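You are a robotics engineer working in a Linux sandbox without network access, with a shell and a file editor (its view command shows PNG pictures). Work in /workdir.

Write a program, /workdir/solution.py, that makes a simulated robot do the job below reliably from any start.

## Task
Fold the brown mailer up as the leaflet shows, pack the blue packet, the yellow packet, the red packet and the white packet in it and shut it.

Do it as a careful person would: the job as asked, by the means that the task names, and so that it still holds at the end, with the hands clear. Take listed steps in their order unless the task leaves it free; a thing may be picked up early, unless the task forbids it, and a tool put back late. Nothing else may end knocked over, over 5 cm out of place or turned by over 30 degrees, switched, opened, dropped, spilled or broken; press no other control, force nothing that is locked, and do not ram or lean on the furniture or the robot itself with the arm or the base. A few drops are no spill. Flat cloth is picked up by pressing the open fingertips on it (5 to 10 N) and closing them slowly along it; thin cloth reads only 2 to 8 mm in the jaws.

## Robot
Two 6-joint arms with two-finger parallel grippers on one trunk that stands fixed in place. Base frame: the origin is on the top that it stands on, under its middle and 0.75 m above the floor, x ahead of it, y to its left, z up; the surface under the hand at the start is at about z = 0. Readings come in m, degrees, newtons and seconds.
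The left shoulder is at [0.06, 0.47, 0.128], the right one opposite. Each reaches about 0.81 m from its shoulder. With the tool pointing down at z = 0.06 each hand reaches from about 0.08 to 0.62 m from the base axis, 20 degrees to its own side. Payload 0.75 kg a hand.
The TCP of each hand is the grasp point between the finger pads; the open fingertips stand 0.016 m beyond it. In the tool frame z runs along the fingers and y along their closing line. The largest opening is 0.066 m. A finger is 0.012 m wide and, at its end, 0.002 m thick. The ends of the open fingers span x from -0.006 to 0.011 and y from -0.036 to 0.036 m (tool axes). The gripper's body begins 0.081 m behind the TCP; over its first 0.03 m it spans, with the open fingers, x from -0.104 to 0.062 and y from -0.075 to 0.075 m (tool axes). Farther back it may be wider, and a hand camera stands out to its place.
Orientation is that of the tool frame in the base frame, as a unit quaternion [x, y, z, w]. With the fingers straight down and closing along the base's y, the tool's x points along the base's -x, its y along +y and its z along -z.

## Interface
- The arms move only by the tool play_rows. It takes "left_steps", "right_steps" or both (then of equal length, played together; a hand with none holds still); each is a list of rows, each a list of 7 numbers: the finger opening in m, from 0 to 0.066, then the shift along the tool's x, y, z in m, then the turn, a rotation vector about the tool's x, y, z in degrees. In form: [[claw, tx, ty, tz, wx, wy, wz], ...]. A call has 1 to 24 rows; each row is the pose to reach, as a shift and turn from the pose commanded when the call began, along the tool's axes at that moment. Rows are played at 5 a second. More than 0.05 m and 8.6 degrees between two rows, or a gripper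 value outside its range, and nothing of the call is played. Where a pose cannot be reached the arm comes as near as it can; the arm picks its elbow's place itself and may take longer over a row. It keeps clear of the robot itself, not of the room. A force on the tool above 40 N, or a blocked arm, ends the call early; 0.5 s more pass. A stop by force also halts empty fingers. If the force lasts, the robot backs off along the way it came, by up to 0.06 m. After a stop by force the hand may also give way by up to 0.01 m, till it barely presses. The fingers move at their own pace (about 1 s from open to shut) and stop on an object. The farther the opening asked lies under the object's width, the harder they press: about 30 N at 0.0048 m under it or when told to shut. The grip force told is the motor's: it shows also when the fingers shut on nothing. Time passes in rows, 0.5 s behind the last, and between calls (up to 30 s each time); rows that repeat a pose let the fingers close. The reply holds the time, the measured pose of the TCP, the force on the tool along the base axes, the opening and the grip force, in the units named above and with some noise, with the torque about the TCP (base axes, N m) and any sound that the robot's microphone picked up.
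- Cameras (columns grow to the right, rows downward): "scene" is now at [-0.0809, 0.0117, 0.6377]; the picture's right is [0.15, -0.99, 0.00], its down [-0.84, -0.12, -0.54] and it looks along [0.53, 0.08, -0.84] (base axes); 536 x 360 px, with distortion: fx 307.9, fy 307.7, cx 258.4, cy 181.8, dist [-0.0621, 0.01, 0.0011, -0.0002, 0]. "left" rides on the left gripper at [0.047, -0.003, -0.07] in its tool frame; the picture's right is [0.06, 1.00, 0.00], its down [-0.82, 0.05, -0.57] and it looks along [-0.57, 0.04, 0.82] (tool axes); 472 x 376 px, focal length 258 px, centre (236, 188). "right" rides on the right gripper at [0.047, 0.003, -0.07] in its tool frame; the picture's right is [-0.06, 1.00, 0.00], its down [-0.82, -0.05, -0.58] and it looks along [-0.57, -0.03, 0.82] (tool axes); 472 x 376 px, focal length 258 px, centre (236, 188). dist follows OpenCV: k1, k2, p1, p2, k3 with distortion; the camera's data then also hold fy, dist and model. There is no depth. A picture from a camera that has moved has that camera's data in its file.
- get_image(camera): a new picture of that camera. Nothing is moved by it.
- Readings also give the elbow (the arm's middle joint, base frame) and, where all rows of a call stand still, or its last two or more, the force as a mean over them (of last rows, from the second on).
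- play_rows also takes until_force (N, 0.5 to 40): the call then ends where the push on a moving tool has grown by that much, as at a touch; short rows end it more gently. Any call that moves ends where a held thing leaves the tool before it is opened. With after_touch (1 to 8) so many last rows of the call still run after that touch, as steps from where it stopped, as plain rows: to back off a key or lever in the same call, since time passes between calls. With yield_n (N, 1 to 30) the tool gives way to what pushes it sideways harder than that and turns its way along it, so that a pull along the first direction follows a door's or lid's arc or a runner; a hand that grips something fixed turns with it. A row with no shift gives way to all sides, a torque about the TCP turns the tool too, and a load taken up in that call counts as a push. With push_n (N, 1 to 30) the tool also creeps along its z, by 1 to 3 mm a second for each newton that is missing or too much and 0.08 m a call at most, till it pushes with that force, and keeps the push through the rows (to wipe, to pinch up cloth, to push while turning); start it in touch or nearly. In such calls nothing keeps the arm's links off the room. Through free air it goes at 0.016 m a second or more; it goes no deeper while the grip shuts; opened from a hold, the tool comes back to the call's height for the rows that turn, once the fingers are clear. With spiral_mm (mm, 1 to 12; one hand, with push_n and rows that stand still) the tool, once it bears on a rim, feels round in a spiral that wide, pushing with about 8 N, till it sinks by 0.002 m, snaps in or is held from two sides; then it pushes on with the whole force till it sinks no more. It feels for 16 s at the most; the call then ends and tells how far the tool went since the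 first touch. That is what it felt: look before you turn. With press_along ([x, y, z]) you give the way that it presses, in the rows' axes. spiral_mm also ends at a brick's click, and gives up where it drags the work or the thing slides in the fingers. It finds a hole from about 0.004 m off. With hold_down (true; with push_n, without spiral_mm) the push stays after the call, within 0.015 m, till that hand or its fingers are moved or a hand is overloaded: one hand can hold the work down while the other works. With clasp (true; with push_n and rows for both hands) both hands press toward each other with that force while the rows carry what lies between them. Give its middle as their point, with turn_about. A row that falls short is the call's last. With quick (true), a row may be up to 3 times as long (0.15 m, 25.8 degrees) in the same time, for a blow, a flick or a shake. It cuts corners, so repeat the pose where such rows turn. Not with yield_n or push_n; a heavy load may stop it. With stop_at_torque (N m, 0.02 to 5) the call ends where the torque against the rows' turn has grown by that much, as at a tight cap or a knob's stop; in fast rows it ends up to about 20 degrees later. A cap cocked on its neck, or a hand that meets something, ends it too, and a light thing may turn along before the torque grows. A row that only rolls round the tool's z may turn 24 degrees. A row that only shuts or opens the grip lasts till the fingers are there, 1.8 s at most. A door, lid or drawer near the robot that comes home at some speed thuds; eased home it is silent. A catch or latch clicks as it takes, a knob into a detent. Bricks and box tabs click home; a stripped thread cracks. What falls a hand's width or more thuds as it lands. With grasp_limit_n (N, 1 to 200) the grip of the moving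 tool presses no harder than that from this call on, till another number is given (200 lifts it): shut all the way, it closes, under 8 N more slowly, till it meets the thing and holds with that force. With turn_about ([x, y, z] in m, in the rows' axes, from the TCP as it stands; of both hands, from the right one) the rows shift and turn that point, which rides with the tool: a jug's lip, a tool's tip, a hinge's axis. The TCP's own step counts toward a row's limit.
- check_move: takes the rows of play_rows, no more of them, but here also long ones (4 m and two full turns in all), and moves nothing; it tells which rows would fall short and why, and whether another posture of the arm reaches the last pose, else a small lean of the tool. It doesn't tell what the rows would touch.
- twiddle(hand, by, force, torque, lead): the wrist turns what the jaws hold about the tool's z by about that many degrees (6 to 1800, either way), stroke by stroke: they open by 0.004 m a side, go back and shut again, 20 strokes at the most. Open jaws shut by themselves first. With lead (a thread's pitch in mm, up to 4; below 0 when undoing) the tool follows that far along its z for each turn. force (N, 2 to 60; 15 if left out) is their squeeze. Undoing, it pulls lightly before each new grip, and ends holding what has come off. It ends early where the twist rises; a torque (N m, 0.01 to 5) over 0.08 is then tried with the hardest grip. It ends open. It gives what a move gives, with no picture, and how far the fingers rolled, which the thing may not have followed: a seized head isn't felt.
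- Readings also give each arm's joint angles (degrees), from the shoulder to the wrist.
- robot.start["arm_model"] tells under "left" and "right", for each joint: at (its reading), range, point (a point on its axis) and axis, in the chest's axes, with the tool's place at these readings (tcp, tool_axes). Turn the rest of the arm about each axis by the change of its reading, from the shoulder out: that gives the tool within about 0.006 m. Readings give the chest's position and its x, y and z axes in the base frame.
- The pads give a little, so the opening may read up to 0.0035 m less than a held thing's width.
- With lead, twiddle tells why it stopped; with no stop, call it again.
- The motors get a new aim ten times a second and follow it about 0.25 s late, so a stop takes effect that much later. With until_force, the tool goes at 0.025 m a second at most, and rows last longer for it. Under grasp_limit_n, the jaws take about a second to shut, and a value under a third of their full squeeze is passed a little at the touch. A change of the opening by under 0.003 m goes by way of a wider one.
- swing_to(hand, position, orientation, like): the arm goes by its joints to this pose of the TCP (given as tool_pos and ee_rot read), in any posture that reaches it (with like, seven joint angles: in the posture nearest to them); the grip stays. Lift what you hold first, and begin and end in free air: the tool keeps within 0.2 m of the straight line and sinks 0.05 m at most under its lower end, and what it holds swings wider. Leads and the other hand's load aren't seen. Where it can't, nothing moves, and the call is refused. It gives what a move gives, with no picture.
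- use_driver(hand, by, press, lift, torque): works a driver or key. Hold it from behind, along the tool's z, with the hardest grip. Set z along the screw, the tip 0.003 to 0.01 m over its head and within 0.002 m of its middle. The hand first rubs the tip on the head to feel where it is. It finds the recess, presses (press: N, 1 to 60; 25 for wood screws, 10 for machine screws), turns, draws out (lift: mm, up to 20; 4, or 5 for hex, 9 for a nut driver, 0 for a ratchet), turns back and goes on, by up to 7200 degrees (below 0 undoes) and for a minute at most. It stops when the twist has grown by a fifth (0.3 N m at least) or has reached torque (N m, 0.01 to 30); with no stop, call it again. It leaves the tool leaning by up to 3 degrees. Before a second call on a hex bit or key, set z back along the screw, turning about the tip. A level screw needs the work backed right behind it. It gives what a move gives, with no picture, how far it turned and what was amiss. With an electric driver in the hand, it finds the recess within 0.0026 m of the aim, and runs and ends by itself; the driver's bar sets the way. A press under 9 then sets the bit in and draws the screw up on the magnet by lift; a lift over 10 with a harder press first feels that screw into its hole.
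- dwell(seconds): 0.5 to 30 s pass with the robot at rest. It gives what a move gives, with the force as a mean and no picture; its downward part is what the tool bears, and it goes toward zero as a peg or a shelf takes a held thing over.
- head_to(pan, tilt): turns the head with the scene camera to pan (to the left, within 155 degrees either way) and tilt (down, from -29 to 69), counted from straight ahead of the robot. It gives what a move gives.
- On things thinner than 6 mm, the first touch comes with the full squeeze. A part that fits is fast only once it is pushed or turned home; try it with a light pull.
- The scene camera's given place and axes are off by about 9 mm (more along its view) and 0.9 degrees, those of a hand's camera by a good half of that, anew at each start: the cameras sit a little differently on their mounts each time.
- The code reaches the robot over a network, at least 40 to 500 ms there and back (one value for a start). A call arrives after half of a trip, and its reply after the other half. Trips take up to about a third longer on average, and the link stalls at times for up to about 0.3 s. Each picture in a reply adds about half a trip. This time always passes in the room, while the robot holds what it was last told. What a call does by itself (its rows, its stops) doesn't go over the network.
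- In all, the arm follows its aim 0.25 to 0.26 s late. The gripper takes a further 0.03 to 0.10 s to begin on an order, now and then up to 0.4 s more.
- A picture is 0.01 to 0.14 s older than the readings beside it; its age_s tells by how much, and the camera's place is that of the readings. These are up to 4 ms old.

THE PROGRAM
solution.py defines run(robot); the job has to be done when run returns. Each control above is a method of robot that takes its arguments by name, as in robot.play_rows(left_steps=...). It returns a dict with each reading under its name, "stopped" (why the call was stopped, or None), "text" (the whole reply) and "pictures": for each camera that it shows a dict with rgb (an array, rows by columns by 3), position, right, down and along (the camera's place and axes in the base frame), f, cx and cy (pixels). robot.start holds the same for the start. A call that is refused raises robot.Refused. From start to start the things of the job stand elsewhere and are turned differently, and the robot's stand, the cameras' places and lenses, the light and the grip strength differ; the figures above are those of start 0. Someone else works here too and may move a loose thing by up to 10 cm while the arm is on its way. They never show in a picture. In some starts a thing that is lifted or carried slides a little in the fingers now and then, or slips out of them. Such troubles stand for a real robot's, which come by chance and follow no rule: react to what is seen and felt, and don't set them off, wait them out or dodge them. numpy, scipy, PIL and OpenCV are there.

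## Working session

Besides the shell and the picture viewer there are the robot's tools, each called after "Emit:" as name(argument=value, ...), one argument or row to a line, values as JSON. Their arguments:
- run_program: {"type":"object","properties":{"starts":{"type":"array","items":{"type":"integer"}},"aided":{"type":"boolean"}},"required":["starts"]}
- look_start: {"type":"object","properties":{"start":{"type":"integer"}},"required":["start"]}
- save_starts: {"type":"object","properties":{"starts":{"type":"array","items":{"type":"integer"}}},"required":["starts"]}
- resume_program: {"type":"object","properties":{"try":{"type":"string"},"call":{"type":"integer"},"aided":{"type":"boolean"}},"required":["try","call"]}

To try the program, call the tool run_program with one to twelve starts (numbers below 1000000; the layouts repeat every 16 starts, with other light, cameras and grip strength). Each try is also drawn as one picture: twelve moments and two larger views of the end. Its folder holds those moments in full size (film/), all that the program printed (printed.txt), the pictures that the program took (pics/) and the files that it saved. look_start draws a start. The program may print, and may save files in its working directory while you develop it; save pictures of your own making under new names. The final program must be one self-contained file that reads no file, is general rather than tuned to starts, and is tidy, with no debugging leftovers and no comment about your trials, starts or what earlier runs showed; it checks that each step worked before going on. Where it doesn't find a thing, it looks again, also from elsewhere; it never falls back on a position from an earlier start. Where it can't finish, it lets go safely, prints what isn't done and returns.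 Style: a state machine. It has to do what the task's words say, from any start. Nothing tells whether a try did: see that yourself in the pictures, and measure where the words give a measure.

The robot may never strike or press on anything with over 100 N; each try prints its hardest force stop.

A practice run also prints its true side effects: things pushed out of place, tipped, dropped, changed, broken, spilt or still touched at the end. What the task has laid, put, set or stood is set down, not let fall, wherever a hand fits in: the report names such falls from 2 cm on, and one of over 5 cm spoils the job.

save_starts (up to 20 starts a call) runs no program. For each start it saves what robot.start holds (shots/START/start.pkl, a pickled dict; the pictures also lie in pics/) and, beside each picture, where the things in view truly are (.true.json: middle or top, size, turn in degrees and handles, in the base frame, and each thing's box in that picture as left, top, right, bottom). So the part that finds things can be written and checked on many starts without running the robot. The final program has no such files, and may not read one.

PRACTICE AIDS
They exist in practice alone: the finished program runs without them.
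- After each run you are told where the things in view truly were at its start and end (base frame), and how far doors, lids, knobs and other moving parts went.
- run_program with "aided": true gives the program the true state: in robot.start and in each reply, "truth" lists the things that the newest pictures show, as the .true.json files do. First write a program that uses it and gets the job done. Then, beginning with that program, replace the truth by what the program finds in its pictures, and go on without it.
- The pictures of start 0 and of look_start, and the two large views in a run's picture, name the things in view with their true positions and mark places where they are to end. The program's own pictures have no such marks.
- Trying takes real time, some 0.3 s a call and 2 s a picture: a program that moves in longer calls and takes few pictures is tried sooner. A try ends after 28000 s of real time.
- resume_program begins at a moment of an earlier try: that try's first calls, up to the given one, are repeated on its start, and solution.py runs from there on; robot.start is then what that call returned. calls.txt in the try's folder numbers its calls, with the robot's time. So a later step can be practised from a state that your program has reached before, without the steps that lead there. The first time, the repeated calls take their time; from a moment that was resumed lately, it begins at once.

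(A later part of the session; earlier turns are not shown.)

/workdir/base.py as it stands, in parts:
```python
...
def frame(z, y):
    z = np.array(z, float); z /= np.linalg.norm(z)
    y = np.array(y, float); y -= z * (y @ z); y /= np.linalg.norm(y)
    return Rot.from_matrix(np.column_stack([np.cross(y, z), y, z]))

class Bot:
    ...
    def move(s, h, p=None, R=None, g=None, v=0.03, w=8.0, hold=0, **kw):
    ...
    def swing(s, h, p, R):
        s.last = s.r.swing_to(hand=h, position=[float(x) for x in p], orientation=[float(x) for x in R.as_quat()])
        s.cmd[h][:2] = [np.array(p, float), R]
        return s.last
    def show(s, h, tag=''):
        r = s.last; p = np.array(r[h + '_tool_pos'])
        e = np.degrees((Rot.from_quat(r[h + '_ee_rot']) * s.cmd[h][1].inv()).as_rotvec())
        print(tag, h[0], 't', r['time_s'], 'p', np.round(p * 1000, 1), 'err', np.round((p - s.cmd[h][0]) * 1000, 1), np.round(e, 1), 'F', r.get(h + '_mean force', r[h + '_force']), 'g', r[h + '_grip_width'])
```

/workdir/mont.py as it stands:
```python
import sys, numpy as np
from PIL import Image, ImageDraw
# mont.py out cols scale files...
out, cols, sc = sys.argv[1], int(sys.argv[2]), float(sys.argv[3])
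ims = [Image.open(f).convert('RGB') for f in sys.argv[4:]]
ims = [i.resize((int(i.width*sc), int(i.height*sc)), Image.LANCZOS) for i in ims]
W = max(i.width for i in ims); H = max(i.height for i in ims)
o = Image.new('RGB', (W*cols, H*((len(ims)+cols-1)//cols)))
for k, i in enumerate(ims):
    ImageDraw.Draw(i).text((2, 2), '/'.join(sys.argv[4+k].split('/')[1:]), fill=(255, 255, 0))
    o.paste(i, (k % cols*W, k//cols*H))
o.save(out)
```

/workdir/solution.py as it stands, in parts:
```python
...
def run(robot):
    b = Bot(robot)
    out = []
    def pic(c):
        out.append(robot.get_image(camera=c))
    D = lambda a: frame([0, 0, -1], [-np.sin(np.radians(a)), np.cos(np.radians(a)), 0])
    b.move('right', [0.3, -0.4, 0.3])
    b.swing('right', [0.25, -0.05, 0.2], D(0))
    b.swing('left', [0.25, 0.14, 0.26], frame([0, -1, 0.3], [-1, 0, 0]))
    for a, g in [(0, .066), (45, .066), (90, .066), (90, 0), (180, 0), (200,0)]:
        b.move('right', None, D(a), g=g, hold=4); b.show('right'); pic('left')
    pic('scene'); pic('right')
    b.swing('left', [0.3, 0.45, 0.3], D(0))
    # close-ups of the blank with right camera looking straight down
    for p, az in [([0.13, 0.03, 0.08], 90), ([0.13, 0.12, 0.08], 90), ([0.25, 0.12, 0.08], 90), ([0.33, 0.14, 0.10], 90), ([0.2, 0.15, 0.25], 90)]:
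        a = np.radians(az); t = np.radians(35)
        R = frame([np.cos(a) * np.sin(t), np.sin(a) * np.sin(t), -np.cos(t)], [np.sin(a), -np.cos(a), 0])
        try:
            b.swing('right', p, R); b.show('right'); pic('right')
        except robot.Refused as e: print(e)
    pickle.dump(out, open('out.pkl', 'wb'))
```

View /workdir/v/m.png

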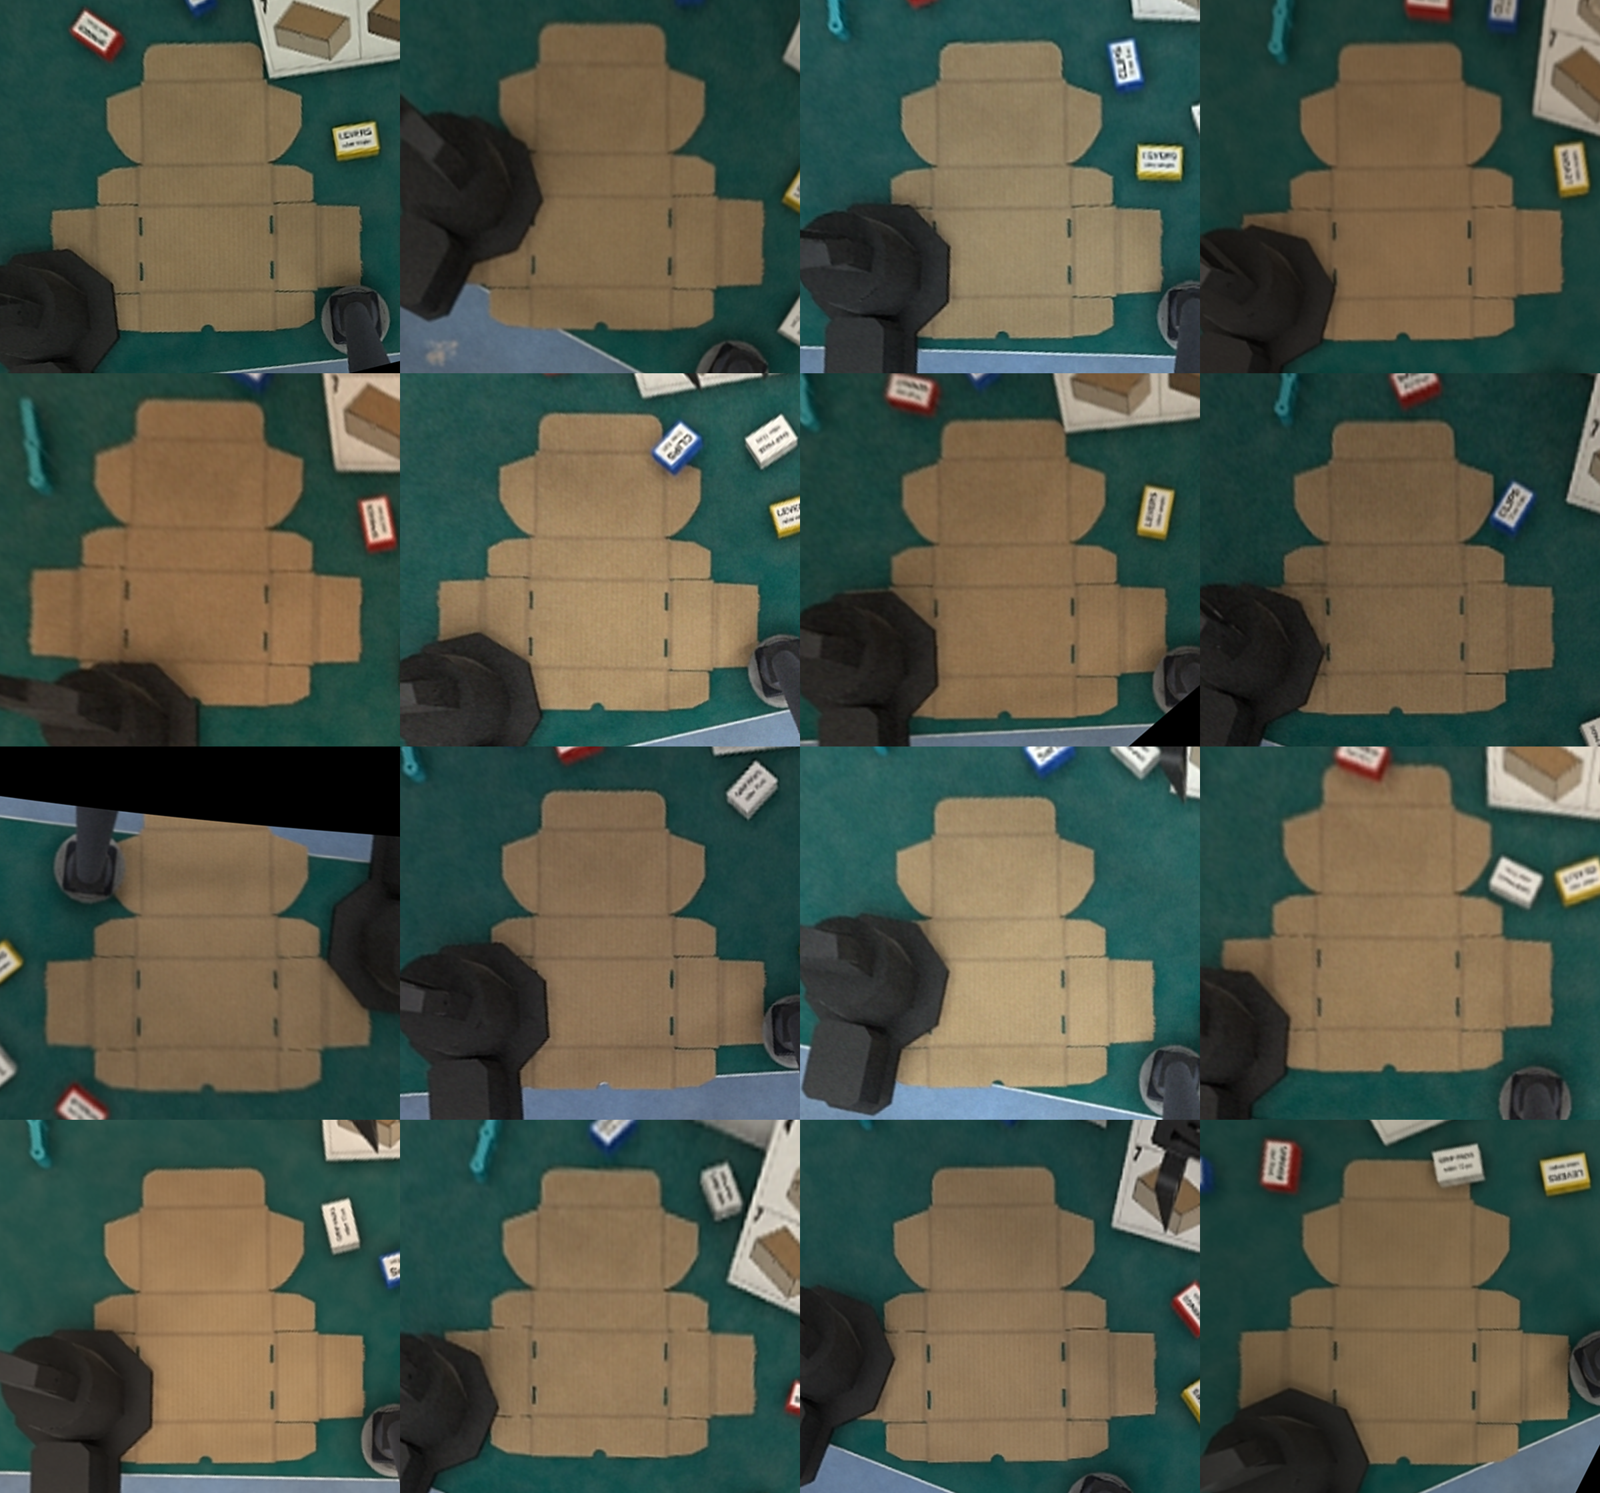

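```bash
cd /workdir; cat >> base.py <<'EOF'

SH = {'left': np.array([0.06, 0.47, 0.128]), 'right': np.array([0.06, -0.47, 0.128])}
SG = {'left': -1, 'right': 1}
R0 = np.array([[0, 0, 1], [0, 1, 0], [-1, 0, 0.]])
def ik(h, p, R):
    M = R.as_matrix(); w = np.array(p) - 0.1997 * M[:, 2] - SH[h]
    q1 = np.arctan2(w[1], w[0]); r = np.hypot(w[0], w[1]); d = np.hypot(r, w[2])
    a, b = 0.3059, 0.3
    if d > a + b: return None
    q2 = np.degrees(np.arctan2(r, w[2]) - np.arccos((a * a + d * d - b * b) / (2 * a * d))) - 11.22
    q4 = 180 - np.degrees(np.arccos((a * a + b * b - d * d) / (2 * a * b))) + 11.22
    W = Rot.from_euler('ZY', [q1, np.radians(q2 + q4 - 90)]).inv() * Rot.from_matrix(M @ R0.T)
    q5, q6, q7 = W.as_euler('XYX', degrees=True)
    s = SG[h]
    return np.array([s * np.degrees(q1), q2, 0, q4, s * q5, q6, s * q7])
EOF
python3 -c "
from base import *
print(ik('left',[0.2909, 0.3695, 0.2739],Rot.from_quat([0.001, 1.0, 0.002, -0.006])))
print(ik('right',[0.4195, -0.0008, 0.1586],Rot.from_quat([0.741, 0.006, 0.671, 0.004])))
print(ik('left',[0.25, 0.14, 0.26], frame([0, -1, 0.3], [-1, 0, 0])))
print(ik('left',[0.3, 0.12, 0.24], frame([0, -1, 0.], [-1, 0, 0])))
"
python3 - <<'EOF'
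s=open('/workdir/solution.py').read()
s=s.replace("[0.25, 0.14, 0.26], frame([0, -1, 0.3], [-1, 0, 0])","[0.3, 0.10, 0.27], frame([0, -1, 0.0], [-1, 0, 0])").replace("[0.25, -0.05, 0.2]","[0.3, -0.09, 0.2]")
open('/workdir/solution.py','w').write(s)
EOF
rm v/m.png
```

```text
[ 2.34713651e+01 -1.92271226e+01  0.00000000e+00  1.01050733e+02
  6.36659381e-02  9.88983804e+01  2.33662253e+01]
[ 71.06913396  38.66200708   0.          80.62517015 -94.4156834
  70.62712021 -61.71771266]
[ 36.13378968  -3.53547359   0.         143.15749069 128.54887953
  81.54703422  31.93513164]
[ 32.0568561   -1.67231675   0.         130.88559003 111.59964135
  65.71773463  46.08675454]
```

Emit:
run_program(
  starts=[0],
  aided=true,
)

```text
start 0: the program ran to its end; ended at 34 s after 28 calls; force stops 0; side effects: none; picture: runs/004_start0/film.png
truly, at the start (base frame, m): brown mailer middle [0.141, 0.218, 0.002], turned -96.0 degrees; blue packet middle [0.536, 0.188, 0.008], turned -158.0 degrees; brown mailer inside top [0.145, 0.217, 0.003], turned -96.0 degrees; yellow packet middle [0.277, -0.032, 0.008], turned -87.0 degrees; red packet middle [0.482, 0.345, 0.008], turned 49.0 degrees; white packet middle [0.112, -0.126, 0.008], turned -33.0 degrees; leaflet middle [0.494, -0.56, 0.133], turned -90.0 degrees; large grey hook middle [0.301, -0.376, 0.005], turned -10.0 degrees; brown mailer left back ear middle [0.251, 0.342, 0.002], turned to 0.0 degrees (shut 90.0, open 0.0); brown mailer left lid wing middle [0.348, 0.319, 0.002], turned to 0.0 degrees (shut 90.0, open 0.0); brown mailer left wall top middle [0.158, 0.392, 0.002], turned to 0.0 degrees (shut 90.0, open 0.0); brown mailer left outer wall middle [0.155, 0.357, 0.002], turned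 to 0.0 degrees (shut 90.0, open 0.0); brown mailer left inner wall middle [0.162, 0.426, 0.002], turned to 0.0 degrees (shut 90.0, open 0.0); white neck cover middle [0.275, -0.26, 0.007], turned -78.0 degrees; brown mailer back wall middle [0.239, 0.208, 0.002], turned to -0.0 degrees (shut 90.0, open 0.0); brown mailer lid middle [0.335, 0.199, 0.002], turned to -0.0 degrees (shut 90.0, open 0.0)
truly, at the end (base frame, m): brown mailer middle [0.141, 0.218, 0.002], turned -96.0 degrees; brown mailer inside top [0.145, 0.217, 0.003], turned -96.0 degrees; yellow packet middle [0.277, -0.032, 0.008], turned -87.0 degrees; red packet middle [0.482, 0.345, 0.008], turned 49.0 degrees; white packet middle [0.112, -0.126, 0.008], turned -33.0 degrees; brown mailer back wall middle [0.239, 0.208, 0.002], turned to -0.0 degrees (shut 90.0, open 0.0); brown mailer right back ear middle [0.225, 0.074, 0.002], turned to 0.0 degrees (shut 90.0, open 0.0); brown mailer right outer wall middle [0.128, 0.078, 0.002], turned to 0.0 degrees (shut 90.0, open 0.0); brown mailer lid middle [0.335, 0.199, 0.002], turned to -0.0 degrees (shut 90.0, open 0.0); brown mailer right lid wing middle [0.325, 0.079, 0.002], turned to 0.0 degrees (shut 90.0, open 0.0); brown mailer right wall top middle [0.124, 0.044, 0.002], turned to 0.0 degrees (shut 90.0, open 0.0); brown mailer right inner wall middle [0.121, 0.009, 0.002], turned to 0.0 degrees (shut 90.0, open 0.0); brown mailer front wall middle [0.044, 0.227, 0.002], turned to 0.0 degrees (shut 90.0, open 0.0); brown mailer left back ear middle [0.251, 0.342, 0.002], turned to 0.0 degrees (shut 90.0, open 0.0); brown mailer right front ear middle [0.032, 0.093, 0.002], turned to -0.0 degrees (shut 90.0, open 0.0); brown mailer left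 outer wall middle [0.155, 0.357, 0.002], turned to 0.0 degrees (shut 90.0, open 0.0)
truly, parts that move: brown mailer left back ear turns from 90 (shut) to 0 (open) degrees: 0 at the start, 0 to 0 on the way, 0 at the end; brown mailer left lid wing turns from 90 (shut) to 0 (open) degrees: 0 at the start, 0 to 0 on the way, 0 at the end; brown mailer left wall top turns from 90 (shut) to 0 (open) degrees: 0 at the start, 0 to 0 on the way, 0 at the end; brown mailer left outer wall turns from 90 (shut) to 0 (open) degrees: 0 at the start, 0 to 0 on the way, 0 at the end; brown mailer left inner wall turns from 90 (shut) to 0 (open) degrees: 0 at the start, 0 to 0 on the way, 0 at the end; brown mailer back wall turns from 90 (shut) to 0 (open) degrees: -0 at the start, -0 to -0 on the way, -0 at the end; brown mailer lid turns from 90 (shut) to 0 (open) degrees: -0 at the start, -0 to -0 on the way, -0 at the end; brown mailer right lid wing turns from 90 (shut) to 0 (open) degrees: 0 at the start, 0 to 0 on the way, 0 at the end
 r t 7.8 p [297.7 -91.6 192.9] err [-2.3 -1.6 -7.1] [-0.9  0.6  0.5] F [-5.73, -9.25, -2.88] g 0.0659
 r t 10.5 p [298.4 -91.  193.1] err [-1.6 -1.  -6.9] [-0.8  0.8 -0.4] F [0.63, 0.93, 1.84] g 0.0659
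 r t 13.2 p [298.8 -90.6 193. ] err [-1.2 -0.6 -7. ] [-0.8  0.6  0. ] F [-1.9, -2.1, -0.13] g 0.0659
 r t 15.6 p [298.7 -90.9 192.9] err [-1.3 -0.9 -7.1] [-0.9  0.7  0. ] F [-2.09, -2.44, -0.31] g 0.0
 r t 19.5 p [298.8 -90.7 192.9] err [-1.2 -0.7 -7.1] [-0.9  0.7 -0.2] F [-4.52, -6.97, -3.05] g 0.0
 r t 21.6 p [299.4 -90.2 192.8] err [-0.6 -0.2 -7.2] [-0.8  0.6 -0.1] F [0.86, 1.03, 1.88] g 0.0
 r t 28.7 p [130.7  28.4  64.7] err [  0.7  -1.6 -15.3] [-1.5  0.5 -0.2] F [3.4, 13.5, -5.5] g 0.0
 r t 30.0 p [130.  114.8  70.4] err [ 0.  -5.2 -9.6] [-1.1  0.4 -0.1] F [-2.8, -14.2, -0.3] g 0.0
 r t 31.2 p [254.7 113.5  69. ] err [  4.7  -6.5 -11. ] [-1.3  0.4 -0.8] F [-5.1, -14.7, 0.0] g 0.0
 r t 32.5 p [330.  136.3  87.8] err [  0.   -3.7 -12.2] [-1.3  0.6 -0.4] F [-11.0, -19.6, -1.4] g 0.0
 r t 33.7 p [194.9 154.5 220.3] err [ -5.1   4.5 -29.7] [-2.6  1.   0.7] F [-0.2, 1.6, -5.6] g 0.0
```

```bash
cd /workdir; R=$(ls -d runs/* | tail -1); python3 mont.py v/m.png 4 1 $(ls $R/pics/*.png | tail -n +4)
```

```text
(no output)
```

View /workdir/v/m.png

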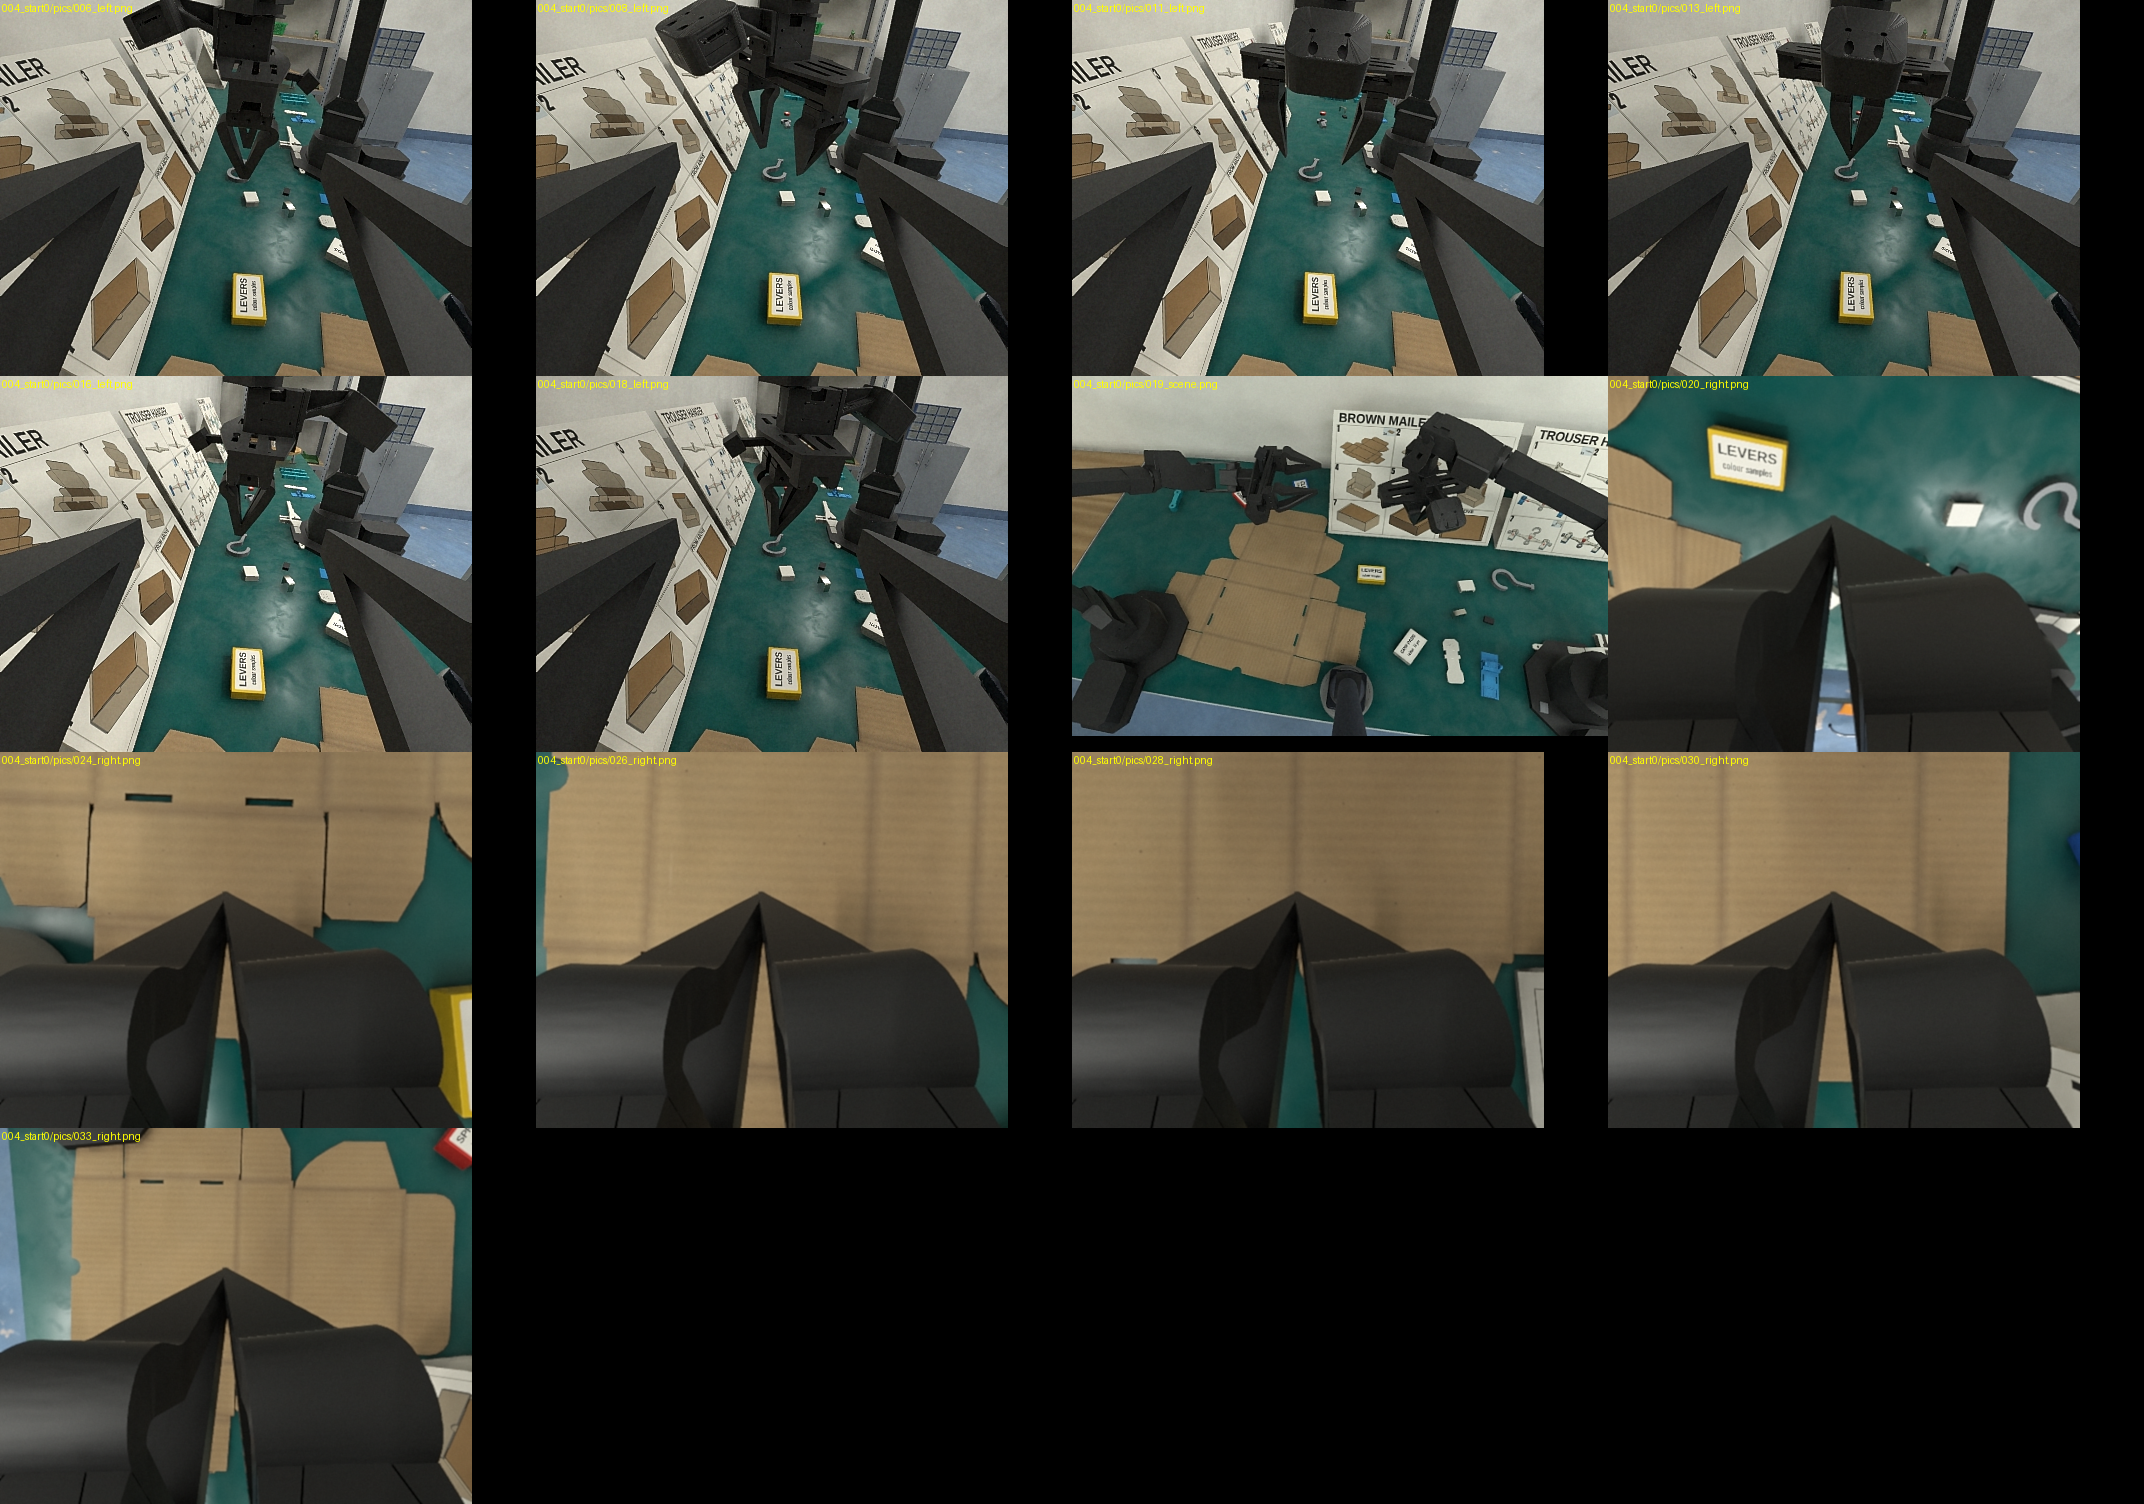

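```bash
cd /workdir; cat >> base.py <<'EOF'

class Logged:
    def __init__(s, robot):
        s._r = robot; s.start = robot.start; s.Refused = robot.Refused; s.log = [('start', {}, robot.start)]
    def __getattr__(s, n):
        def f(**kw):
            r = getattr(s._r, n)(**kw); s.log.append((n, kw, r)); return r
        return f
    def save(s): pickle.dump(s.log, open('log.pkl', 'wb'))
def angles(r):
    o = []
    for t in r.get('truth', []):
        if t['name'] == 'brown mailer': o.append('M%s y%s t%s' % (t['centre'], t['yaw'], t['tilt']))
        elif 'now' in t: o.append(''.join(w[0] for w in t['name'].split()[2:]) + '=%g' % t['now'])
    return ' '.join(sorted(o))
def lean(az, tilt, roll=0):
    """tool z leaning by tilt from straight down toward azimuth az; roll 0: closing line level, housing on top"""
    return Rot.from_euler('ZY', [az, 180 - tilt], degrees=True) * Rot.from_euler('z', roll, degrees=True)
def tcp(tip, R, y=0): return np.array(tip) - R.apply([0.002, y, 0.016])
def run(robot):
    L = Logged(robot)
    try: main(L)
    finally: L.save()
EOF
cat base.py > solution.py; cat >> solution.py <<'EOF'

def main(robot):
    b = Bot(robot)
    def pic(c): return robot.get_image(camera=c)
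    Rb = Rot.from_euler('z', -96, degrees=True)
    W = lambda u, v, z: np.array([0.141, 0.218, 0]) + Rb.apply([u, v, z]) / 1000
    def go(h, p, R, tag='', **kw):
        b.move(h, tcp(W(*p), R), R, **kw); b.show(h, tag + str(p)); print('      ', angles(b.last))
    RL = lean(-60, 0, 0)
    b.swing('left', tcp(W(-20, 20, 100), RL), RL)
    go('left', (-20, 20, 15), RL, g=0.05)
    go('left', (-20, 20, -4), RL, v=0.005, hold=2)
    RR = lean(84, 40, 90)
    print(ik('right', tcp(W(260, 20, 50), RR), RR))
    b.move('right', [0.3, -0.4, 0.3])
    b.swing('right', tcp(W(260, 20, 120), RR), RR)
    go('right', (260, 20, 20), RR, g=0, hold=3)
    for z in [12, 8, 4, 2]: go('right', (260, 20, z), RR, hold=2)
    pic('right'); pic('scene')
    for u in [250, 245, 240, 235, 230]: go('right', (u, 20, 4), RR, v=0.003, hold=2)
    pic('right'); pic('scene')
    for p in [(228, 20, 12), (224, 20, 22), (215, 20, 30), (200, 20, 35)]: go('right', p, RR, v=0.003, hold=2)
    pic('right'); pic('scene')
    for p in [(180, 20, 35), (150, 20, 35), (110, 20, 45)]: go('right', p, RR, v=0.005, hold=2)
    pic('right'); pic('scene')
    for p in [(150, 20, 35), (260, 20, 35)]: go('right', p, RR, v=0.01, hold=2)
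    pic('right'); pic('scene')
    print(angles(robot.dwell(seconds=10)))
    print(angles(pic('scene')))
EOF
```

```text
(no output)
```

Emit:
run_program(
  starts=[0],
  aided=true,
)

```text
start 0: the program ran to its end; ended at 54 s after 36 calls; force stops 1, the hardest at 44 N; side effects: sample box is still touched; picture: runs/005_start0/film.png
truly, at the start (base frame, m): brown mailer middle [0.141, 0.218, 0.002], turned -96.0 degrees; blue packet middle [0.536, 0.188, 0.008], turned -158.0 degrees; brown mailer inside top [0.145, 0.217, 0.003], turned -96.0 degrees; yellow packet middle [0.277, -0.032, 0.008], turned -87.0 degrees; red packet middle [0.482, 0.345, 0.008], turned 49.0 degrees; white packet middle [0.112, -0.126, 0.008], turned -33.0 degrees; leaflet middle [0.494, -0.56, 0.133], turned -90.0 degrees; large grey hook middle [0.301, -0.376, 0.005], turned -10.0 degrees; brown mailer left back ear middle [0.251, 0.342, 0.002], turned to 0.0 degrees (shut 90.0, open 0.0); brown mailer left lid wing middle [0.348, 0.319, 0.002], turned to 0.0 degrees (shut 90.0, open 0.0); brown mailer left wall top middle [0.158, 0.392, 0.002], turned to 0.0 degrees (shut 90.0, open 0.0); brown mailer left outer wall middle [0.155, 0.357, 0.002], turned to 0.0 degrees (shut 90.0, open 0.0); brown mailer left inner wall middle [0.162, 0.426, 0.002], turned to 0.0 degrees (shut 90.0, open 0.0); white neck cover middle [0.275, -0.26, 0.007], turned -78.0 degrees; brown mailer back wall middle [0.239, 0.208, 0.002], turned to -0.0 degrees (shut 90.0, open 0.0); brown mailer lid middle [0.335, 0.199, 0.002], turned to -0.0 degrees (shut 90.0, open 0.0)
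truly, at the end (base frame, m): brown mailer middle [0.143, 0.223, 0.002], turned -96.0 degrees; blue packet middle [0.536, 0.188, 0.008], turned -158.0 degrees; brown mailer inside top [0.146, 0.222, 0.003], turned -96.0 degrees; yellow packet middle [0.277, -0.032, 0.008], turned -87.0 degrees; red packet middle [0.482, 0.345, 0.008], turned 49.0 degrees; white packet middle [0.112, -0.126, 0.008], turned -33.0 degrees; brown mailer right inner wall middle [0.121, 0.014, 0.002], turned to -0.0 degrees (shut 90.0, open 0.0); brown mailer back wall middle [0.24, 0.213, 0.002], turned to 0.0 degrees (shut 90.0, open 0.0); brown mailer right wall top middle [0.125, 0.049, 0.002], turned to -0.0 degrees (shut 90.0, open 0.0); brown mailer front wall middle [0.045, 0.232, 0.002], turned to 0.0 degrees (shut 90.0, open 0.0); brown mailer left outer wall middle [0.157, 0.362, 0.002], turned to 0.0 degrees (shut 90.0, open 0.0); brown mailer right outer wall middle [0.128, 0.083, 0.002], turned to 0.0 degrees (shut 90.0, open 0.0); brown mailer left back ear middle [0.252, 0.347, 0.002], turned to 0.0 degrees (shut 90.0, open 0.0); white hanger lever middle [0.094, -0.216, 0.004], turned -85.0 degrees; brown mailer left wall top middle [0.16, 0.396, 0.002], turned to -0.0 degrees (shut 90.0, open 0.0); brown mailer right back ear middle [0.225, 0.079, 0.002], turned to 0.0 degrees (shut 90.0, open 0.0)
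truly, parts that move: brown mailer left back ear turns from 90 (shut) to 0 (open) degrees: 0 at the start, 0 to 0 on the way, 0 at the end; brown mailer left lid wing turns from 90 (shut) to 0 (open) degrees: 0 at the start, 0 to 0 on the way, 0 at the end; brown mailer left wall top turns from 90 (shut) to 0 (open) degrees: 0 at the start, 0 to 0 on the way, -0 at the end; brown mailer left outer wall turns from 90 (shut) to 0 (open) degrees: 0 at the start, 0 to 0 on the way, 0 at the end; brown mailer left inner wall turns from 90 (shut) to 0 (open) degrees: 0 at the start, 0 to 0 on the way, 0 at the end; brown mailer back wall turns from 90 (shut) to 0 (open) degrees: -0 at the start, -0 to -0 on the way, 0 at the end; brown mailer lid turns from 90 (shut) to 0 (open) degrees: -0 at the start, -0 to -0 on the way, -0 at the end; brown mailer front wall turns from 90 (shut) to 0 (open) degrees: 0 at the start, 0 to 0 on the way, 0 at the end
] err [ 2.  -6.4  1.2] [-1.   0.5 -0.3] F [-2.19, -20.08, 13.39] g 0.0
       M[0.141, 0.218, 0.002] y-96.0 t0 bw=0 fw=0 lbe=0 low=0 lwt=-0 rbe=0 rfe=-0 riw=-0 row=0 rwt=-0
(230, 20, 4) r t 23.1 p [139.5 -30.   18. ] err [ 1.7 -6.7  1.7] [-1.   0.4 -0.2] F [-3.4, -21.23, 13.96] g 0.0
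       M[0.142, 0.222, 0.002] y-96.0 t0 bw=0 fw=0 lbe=0 low=0 lwt=-0 rbe=0 rfe=0 riw=-0 row=0 rwt=-0
(228, 20, 12) r t 24.8 p [138.9 -28.   19.1] err [ 0.9 -6.7 -5.2] [-1.6  0.5 -0.1] F [-2.57, -8.56, 4.26] g 0.0
       M[0.142, 0.222, 0.002] y-96.0 t0 bw=0 fw=0 lbe=0 low=0 lwt=-0 rbe=0 rfe=0 riw=-0 row=0 rwt=-0
(224, 20, 22) r t 26.6 p [138.1 -25.7  21.3] err [ -0.3  -8.4 -13. ] [-2.8  0.7 -0.2] F [-2.73, -3.72, -2.28] g 0.0
       M[0.142, 0.222, 0.002] y-96.0 t0 bw=-0 fw=0 lbe=0 low=0 lwt=-0 rbe=0 rfe=0 riw=-0 row=0 rwt=-0
(215, 20, 30) r t 28.6 p [140.4 -16.2  30.5] err [  1.1  -7.8 -11.8] [-2.6  0.6 -0.2] F [-1.57, -4.23, -2.14] g 0.0
       M[0.143, 0.223, 0.002] y-96.0 t0 bw=-0 fw=0 lbe=0 low=0 lwt=-0 rbe=0 rfe=0 riw=-0 row=0 rwt=-0
(200, 20, 35) r t 30.7 p [142.7  -0.5  40.6] err [ 1.8 -7.1 -6.7] [-2.1  0.6 -0.3] F [-2.09, -10.04, 1.47] g 0.0
       M[0.143, 0.223, 0.002] y-96.0 t0 bw=-0 fw=0 lbe=0 low=0 lwt=-0 rbe=0 rfe=0 riw=-0 row=0 rwt=-0
(180, 20, 35) r t 32.9 p [144.8  19.1  39.8] err [ 1.8 -7.4 -7.5] [-2.   0.5 -0.3] F [-2.04, -10.17, 1.3] g 0.0
       M[0.143, 0.223, 0.002] y-96.0 t0 bw=-0 fw=0 lbe=0 low=0 lwt=-0 rbe=0 rfe=-0 riw=-0 row=0 rwt=-0
(150, 20, 35) r t 35.0 p [148.1  49.1  38.7] err [ 2.  -7.2 -8.6] [-2.1  0.5 -0.3] F [-2.02, -11.14, 1.3] g 0.0
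       M[0.143, 0.223, 0.002] y-96.0 t0 bw=-0 fw=0 lbe=0 low=0 lwt=-0 rbe=0 rfe=-0 riw=-0 row=0 rwt=-0
(110, 20, 45) r t 37.8 p [152.8  90.5  45.4] err [  2.5  -5.6 -11.9] [-2.1  0.5 -0.2] F [-1.91, -12.67, 0.94] g 0.0
       M[0.143, 0.223, 0.002] y-96.0 t0 bw=-0 fw=0 lbe=0 low=0 lwt=-0 rbe=0 rfe=-0 riw=-0 row=0 rwt=-0
(150, 20, 35) r t 39.9 p [144.9  52.6  27.9] err [ -1.2  -3.7 -19.4] [-3.   0.9  0. ] F [1.81, 13.4, -4.95] g 0.0
       M[0.143, 0.223, 0.002] y-96.0 t0 bw=-0 fw=0 lbe=0 low=0 lwt=-0 rbe=0 rfe=-0 riw=-0 row=0 rwt=-0
(260, 20, 35) r t 43.3 p [133.6 -55.7  37.9] err [-1.  -2.6 -9.4] [-2.5  0.7 -0. ] F [1.28, 10.96, -4.36] g 0.0
       M[0.143, 0.223, 0.002] y-96.0 t0 bw=-0 fw=0 lbe=0 low=0 lwt=-0 rbe=0 riw=-0 row=0 rwt=-0
M[0.143, 0.223, 0.002] y-96.0 t0 bw=0 fw=0 lbe=0 low=0 lwt=-0 rbe=0 riw=-0 row=0 rwt=-0
M[0.143, 0.223, 0.002] y-96.0 t0 bw=0 fw=0 lbe=0 low=0 lwt=-0 rbe=0 riw=-0 row=0 rwt=-0
```

```bash
cd /workdir; cat > last.sh <<'EOF'
#!/bin/bash
# last.sh cols scale [skip] : montage of the newest run's pictures
R=$(ls -d runs/* | tail -1); rm -f v/m.png; python3 mont.py v/m.png ${1:-4} ${2:-0.8} $(ls $R/pics/*.png | tail -n +${3:-4}); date; echo $R
EOF
chmod +x last.sh; ./last.sh
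```

```text
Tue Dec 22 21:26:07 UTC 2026
runs/005_start0
```

View /workdir/v/m.png

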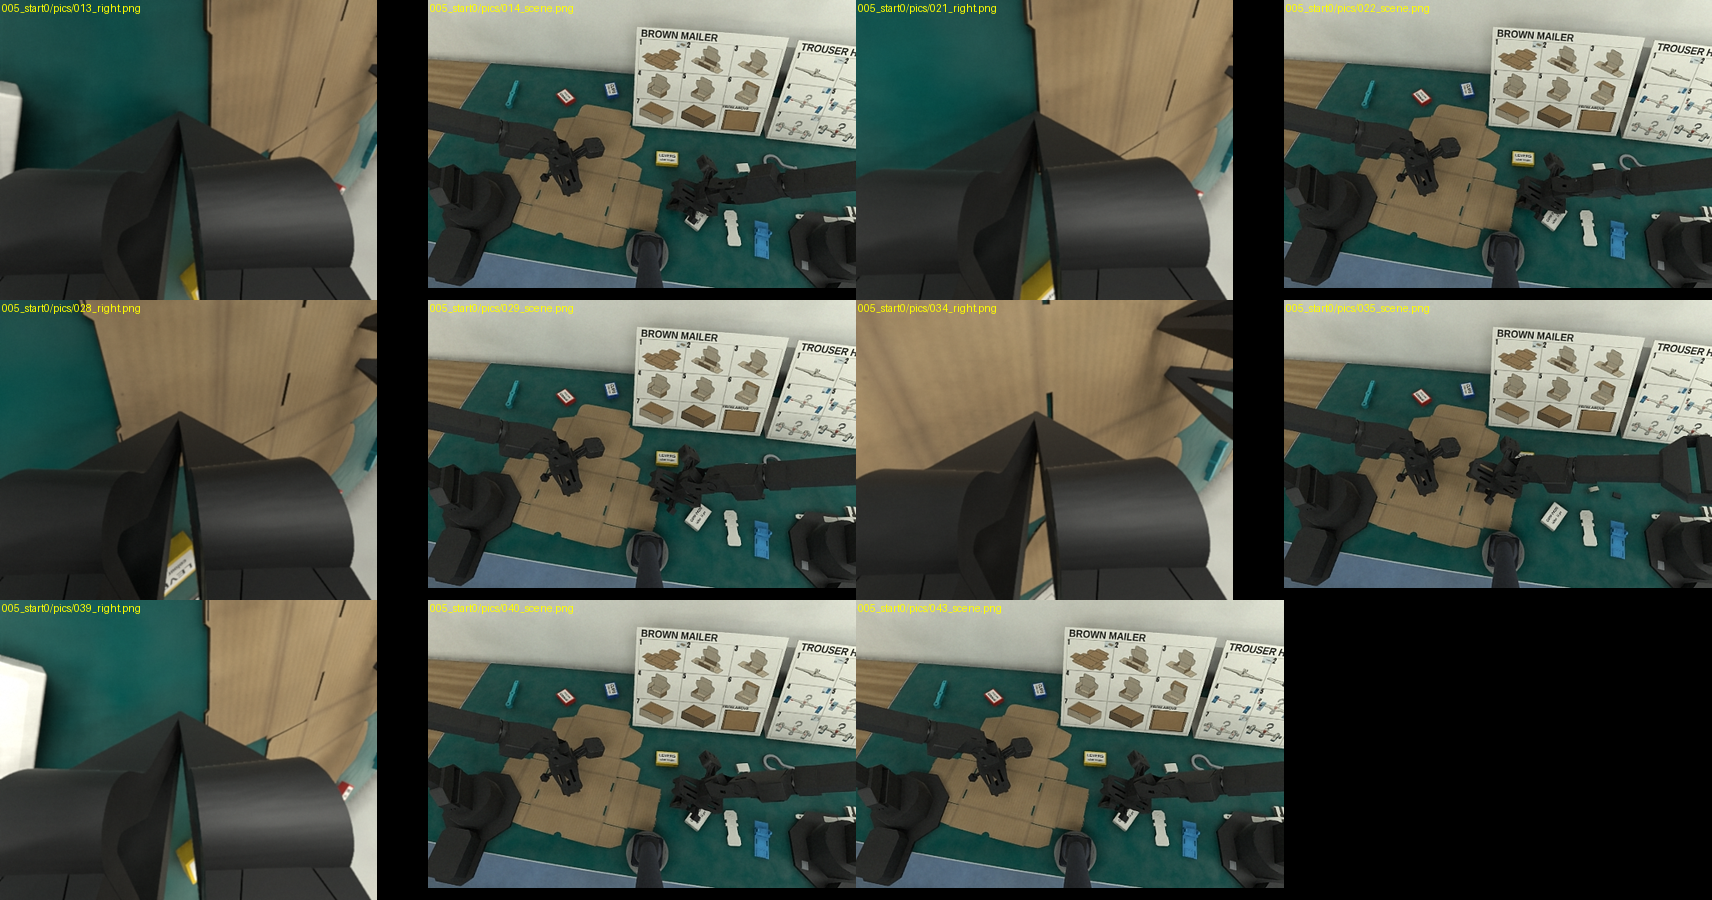

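```bash
cd /workdir; grep -v "^   " runs/005_start0/printed.txt | head -16; python3 -c "
import pickle
L=pickle.load(open('runs/005_start0/log.pkl','rb'))
print(L[3][2]['text'][:900])"; python3 - <<'EOF'
import os
for gl in ['osmesa','egl']:
    os.system(f"MUJOCO_GL={gl} python3 -c \"import mujoco; m=mujoco.MjModel.from_xml_string('<mujoco/>'); r=mujoco.Renderer(m); print('{gl} ok')\" 2>&1 | tail -1")
EOF
```

```text
(-20, 20, 15) l t 2.8 p [163.9 236.3  31.7] err [-0.1  2.2  0.7] [ 0.   0.3 -0. ] F [0.2, -1.2, 4.5] g 0.05
STOP stopped in row 6 (left hand): the force on the tool passed its limit at 44 N (the readings are from after the stop); the commanded pose is now the measured one
(-20, 20, -4) l t 4.5 p [164.3 235.5  19.3] err [0. 0. 0.] [0. 0. 0.] F [-2.75, 6.6, 35.62] g 0.05
[ 78.05108789   3.85932193   0.         130.06996945  31.63102958
(260, 20, 20) r t 10.9 p [134.7 -53.   31.5] err [ 0.1  0.1 -0.8] [-0.5  0.3 -0.1] F [0.83, 0.59, 0.48] g 0.0
(260, 20, 12) r t 12.1 p [134.3 -53.9  23.6] err [-0.3 -0.8 -0.7] [-0.9  0.4  0.1] F [-0.42, 0.7, 1.18] g 0.0
(260, 20, 8) r t 13.3 p [136.  -54.4  19.7] err [ 1.4 -1.3 -0.6] [-1.   0.3 -0.1] F [-0.77, 0.45, 1.13] g 0.0
(260, 20, 4) r t 14.5 p [135.9 -54.8  16.1] err [ 1.3 -1.7 -0.2] [-1.4  0.5 -0.1] F [-0.76, 0.42, 1.7] g 0.0
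(260, 20, 2) r t 15.7 p [135.9 -54.9  15.6] err [ 1.3 -1.8  1.3] [-1.1  0.2 -0.1] F [-1.81, -2.46, 3.98] g 0.0
(250, 20, 4) r t 17.6 p [137.  -49.3  16.5] err [ 1.3 -6.1  0.2] [-1.1  0.5 -0.2] F [-2.62, -17.45, 11.06] g 0.0
(245, 20, 4) r t 19.0 p [138.1 -44.5  16.9] err [ 1.9 -6.3  0.6] [-1.1  0.5 -0.3] F [-3.2, -17.56, 11.3] g 0.0
(240, 20, 4) r t 20.4 p [138.7 -39.6  17.2] err [ 2.  -6.4  0.9] [-1.   0.5 -0.2] F [-2.82, -19.12, 12.43] g 0.0
(235, 20, 4) r t 21.7 p [139.2 -34.6  17.5] err [ 2.  -6.4  1.2] [-1.   0.5 -0.3] F [-2.19, -20.08, 13.39] g 0.0
(230, 20, 4) r t 23.1 p [139.5 -30.   18. ] err [ 1.7 -6.7  1.7] [-1.   0.4 -0.2] F [-3.4, -21.23, 13.96] g 0.0
(228, 20, 12) r t 24.8 p [138.9 -28.   19.1] err [ 0.9 -6.7 -5.2] [-1.6  0.5 -0.1] F [-2.57, -8.56, 4.26] g 0.0
(224, 20, 22) r t 26.6 p [138.1 -25.7  21.3] err [ -0.3  -8.4 -13. ] [-2.8  0.7 -0.2] F [-2.73, -3.72, -2.28] g 0.0
time_s: 4.5
left_tool_pos: [0.1643, 0.2355, 0.0193]
left_ee_rot: [0.494, 0.87, -0.001, 0.0]
left_force: [-1.7, 2.6, 0.2]
left_mean force: [-2.75, 6.6, 35.62]
left_wrist_torque: [-0.14, -0.27, -0.07]
left_grip_width: 0.05
left_grip_force: 0.2
left_joint angles: [65.9, -2.9, 0.0, 137.8, 0.2, 45.1, 6.5]
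left_elbow: [0.078, 0.4301, 0.4308]
right_tool_pos: [0.3955, -0.4687, 0.2032]
right_ee_rot: [-0.002, 1.0, 0.002, -0.007]
right_force: [1.5, -0.4, 1.1]
right_mean force: [0.72, 0.22, 0.79]
right_wrist_torque: [-0.09, 0.19, 0.02]
right_grip_width: 0.0659
right_grip_force: 0.1
right_joint angles: [0.1, -3.8, 0.0, 99.2, 0.2, 85.4, -0.2]
right_elbow: [0.0999, -0.4701, 0.431]
left joints allow a turn about the tool's z of: [180.0, -170.0]
chest position: [-0.0002, -0.0001, 0.1281]
chest axes: [[1.0, 0.0, 0.0], [0.0, 1.0, 0.0], [0.0, 0.0, 1.0]]
head pan, tilt: [8.4, 57.6]
stops so far: 1, the harde
AttributeError: 'NoneType' object has no attribute 'glGetError'
AttributeError: 'NoneType' object has no attribute 'eglQueryString'
```

```bash
cd /workdir; cat base.py > solution.py; cat >> solution.py <<'EOF'

def main(robot):
    b = Bot(robot)
    def pic(c): return robot.get_image(camera=c)
    def T(n): return next((t for t in b.last['truth'] if t['name'] == ('brown mailer ' + n).strip()), None)
    def W(u, v, z):
        t = T('')
        return np.array([*t['centre'][:2], 0]) + Rot.from_euler('z', t['yaw'], degrees=True).apply([u, v, z]) / 1000
    def go(h, p, R, tag='', **kw):
        b.move(h, tcp(W(*p), R), R, **kw); b.show(h, tag + str(np.round(p))); print('      ', angles(b.last))
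    RL = lean(-60, 0, 0)
    b.swing('left', tcp(W(-40, 20, 100), RL), RL)
    go('left', (-40, 20, 8), RL, g=0.05)
    go('left', (-40, 20, 8), RL, hold=10, push_n=15, hold_down=True); print(b.last['text'][-400:])
    RR = lean(84, 40, 90)
    b.move('right', [0.3, -0.4, 0.3])
    b.swing('right', tcp(W(260, 20, 120), RR), RR)
    for tilt, u in [(40, 230), (45, 226), (25, 228)]:
        RR = lean(84, tilt, 90)
        go('right', (255, 0, 25), RR, g=0, hold=2)
        go('right', (255, 0, 5), RR)
        go('right', (u, 0, 4), RR, v=0.005)
        for p in [(u - 2, 0, 12), (u - 6, 0, 22), (215, 0, 30), (200, 0, 35)]: go('right', p, RR, v=0.003)
        if sum(T(n)['now'] for n in ['right inner wall', 'right outer wall', 'right wall top']) > 5: break
    pic('right')
    for a in [45, 90, 135]:
        for t in np.arange(30, a + 1, 15):
            go('right', (108 + 45 * np.cos(np.radians(t)) - 4, 0, 12 + 45 * np.sin(np.radians(t))), RR, v=0.006)
        pic('scene')
        go('right', (200, 0, 35), RR, 'RELEASE', v=0.015)
        print(angles(robot.dwell(seconds=3)))
    print(angles(robot.dwell(seconds=10)))
    print(angles(pic('scene')))
EOF
```

```text
(no output)
```

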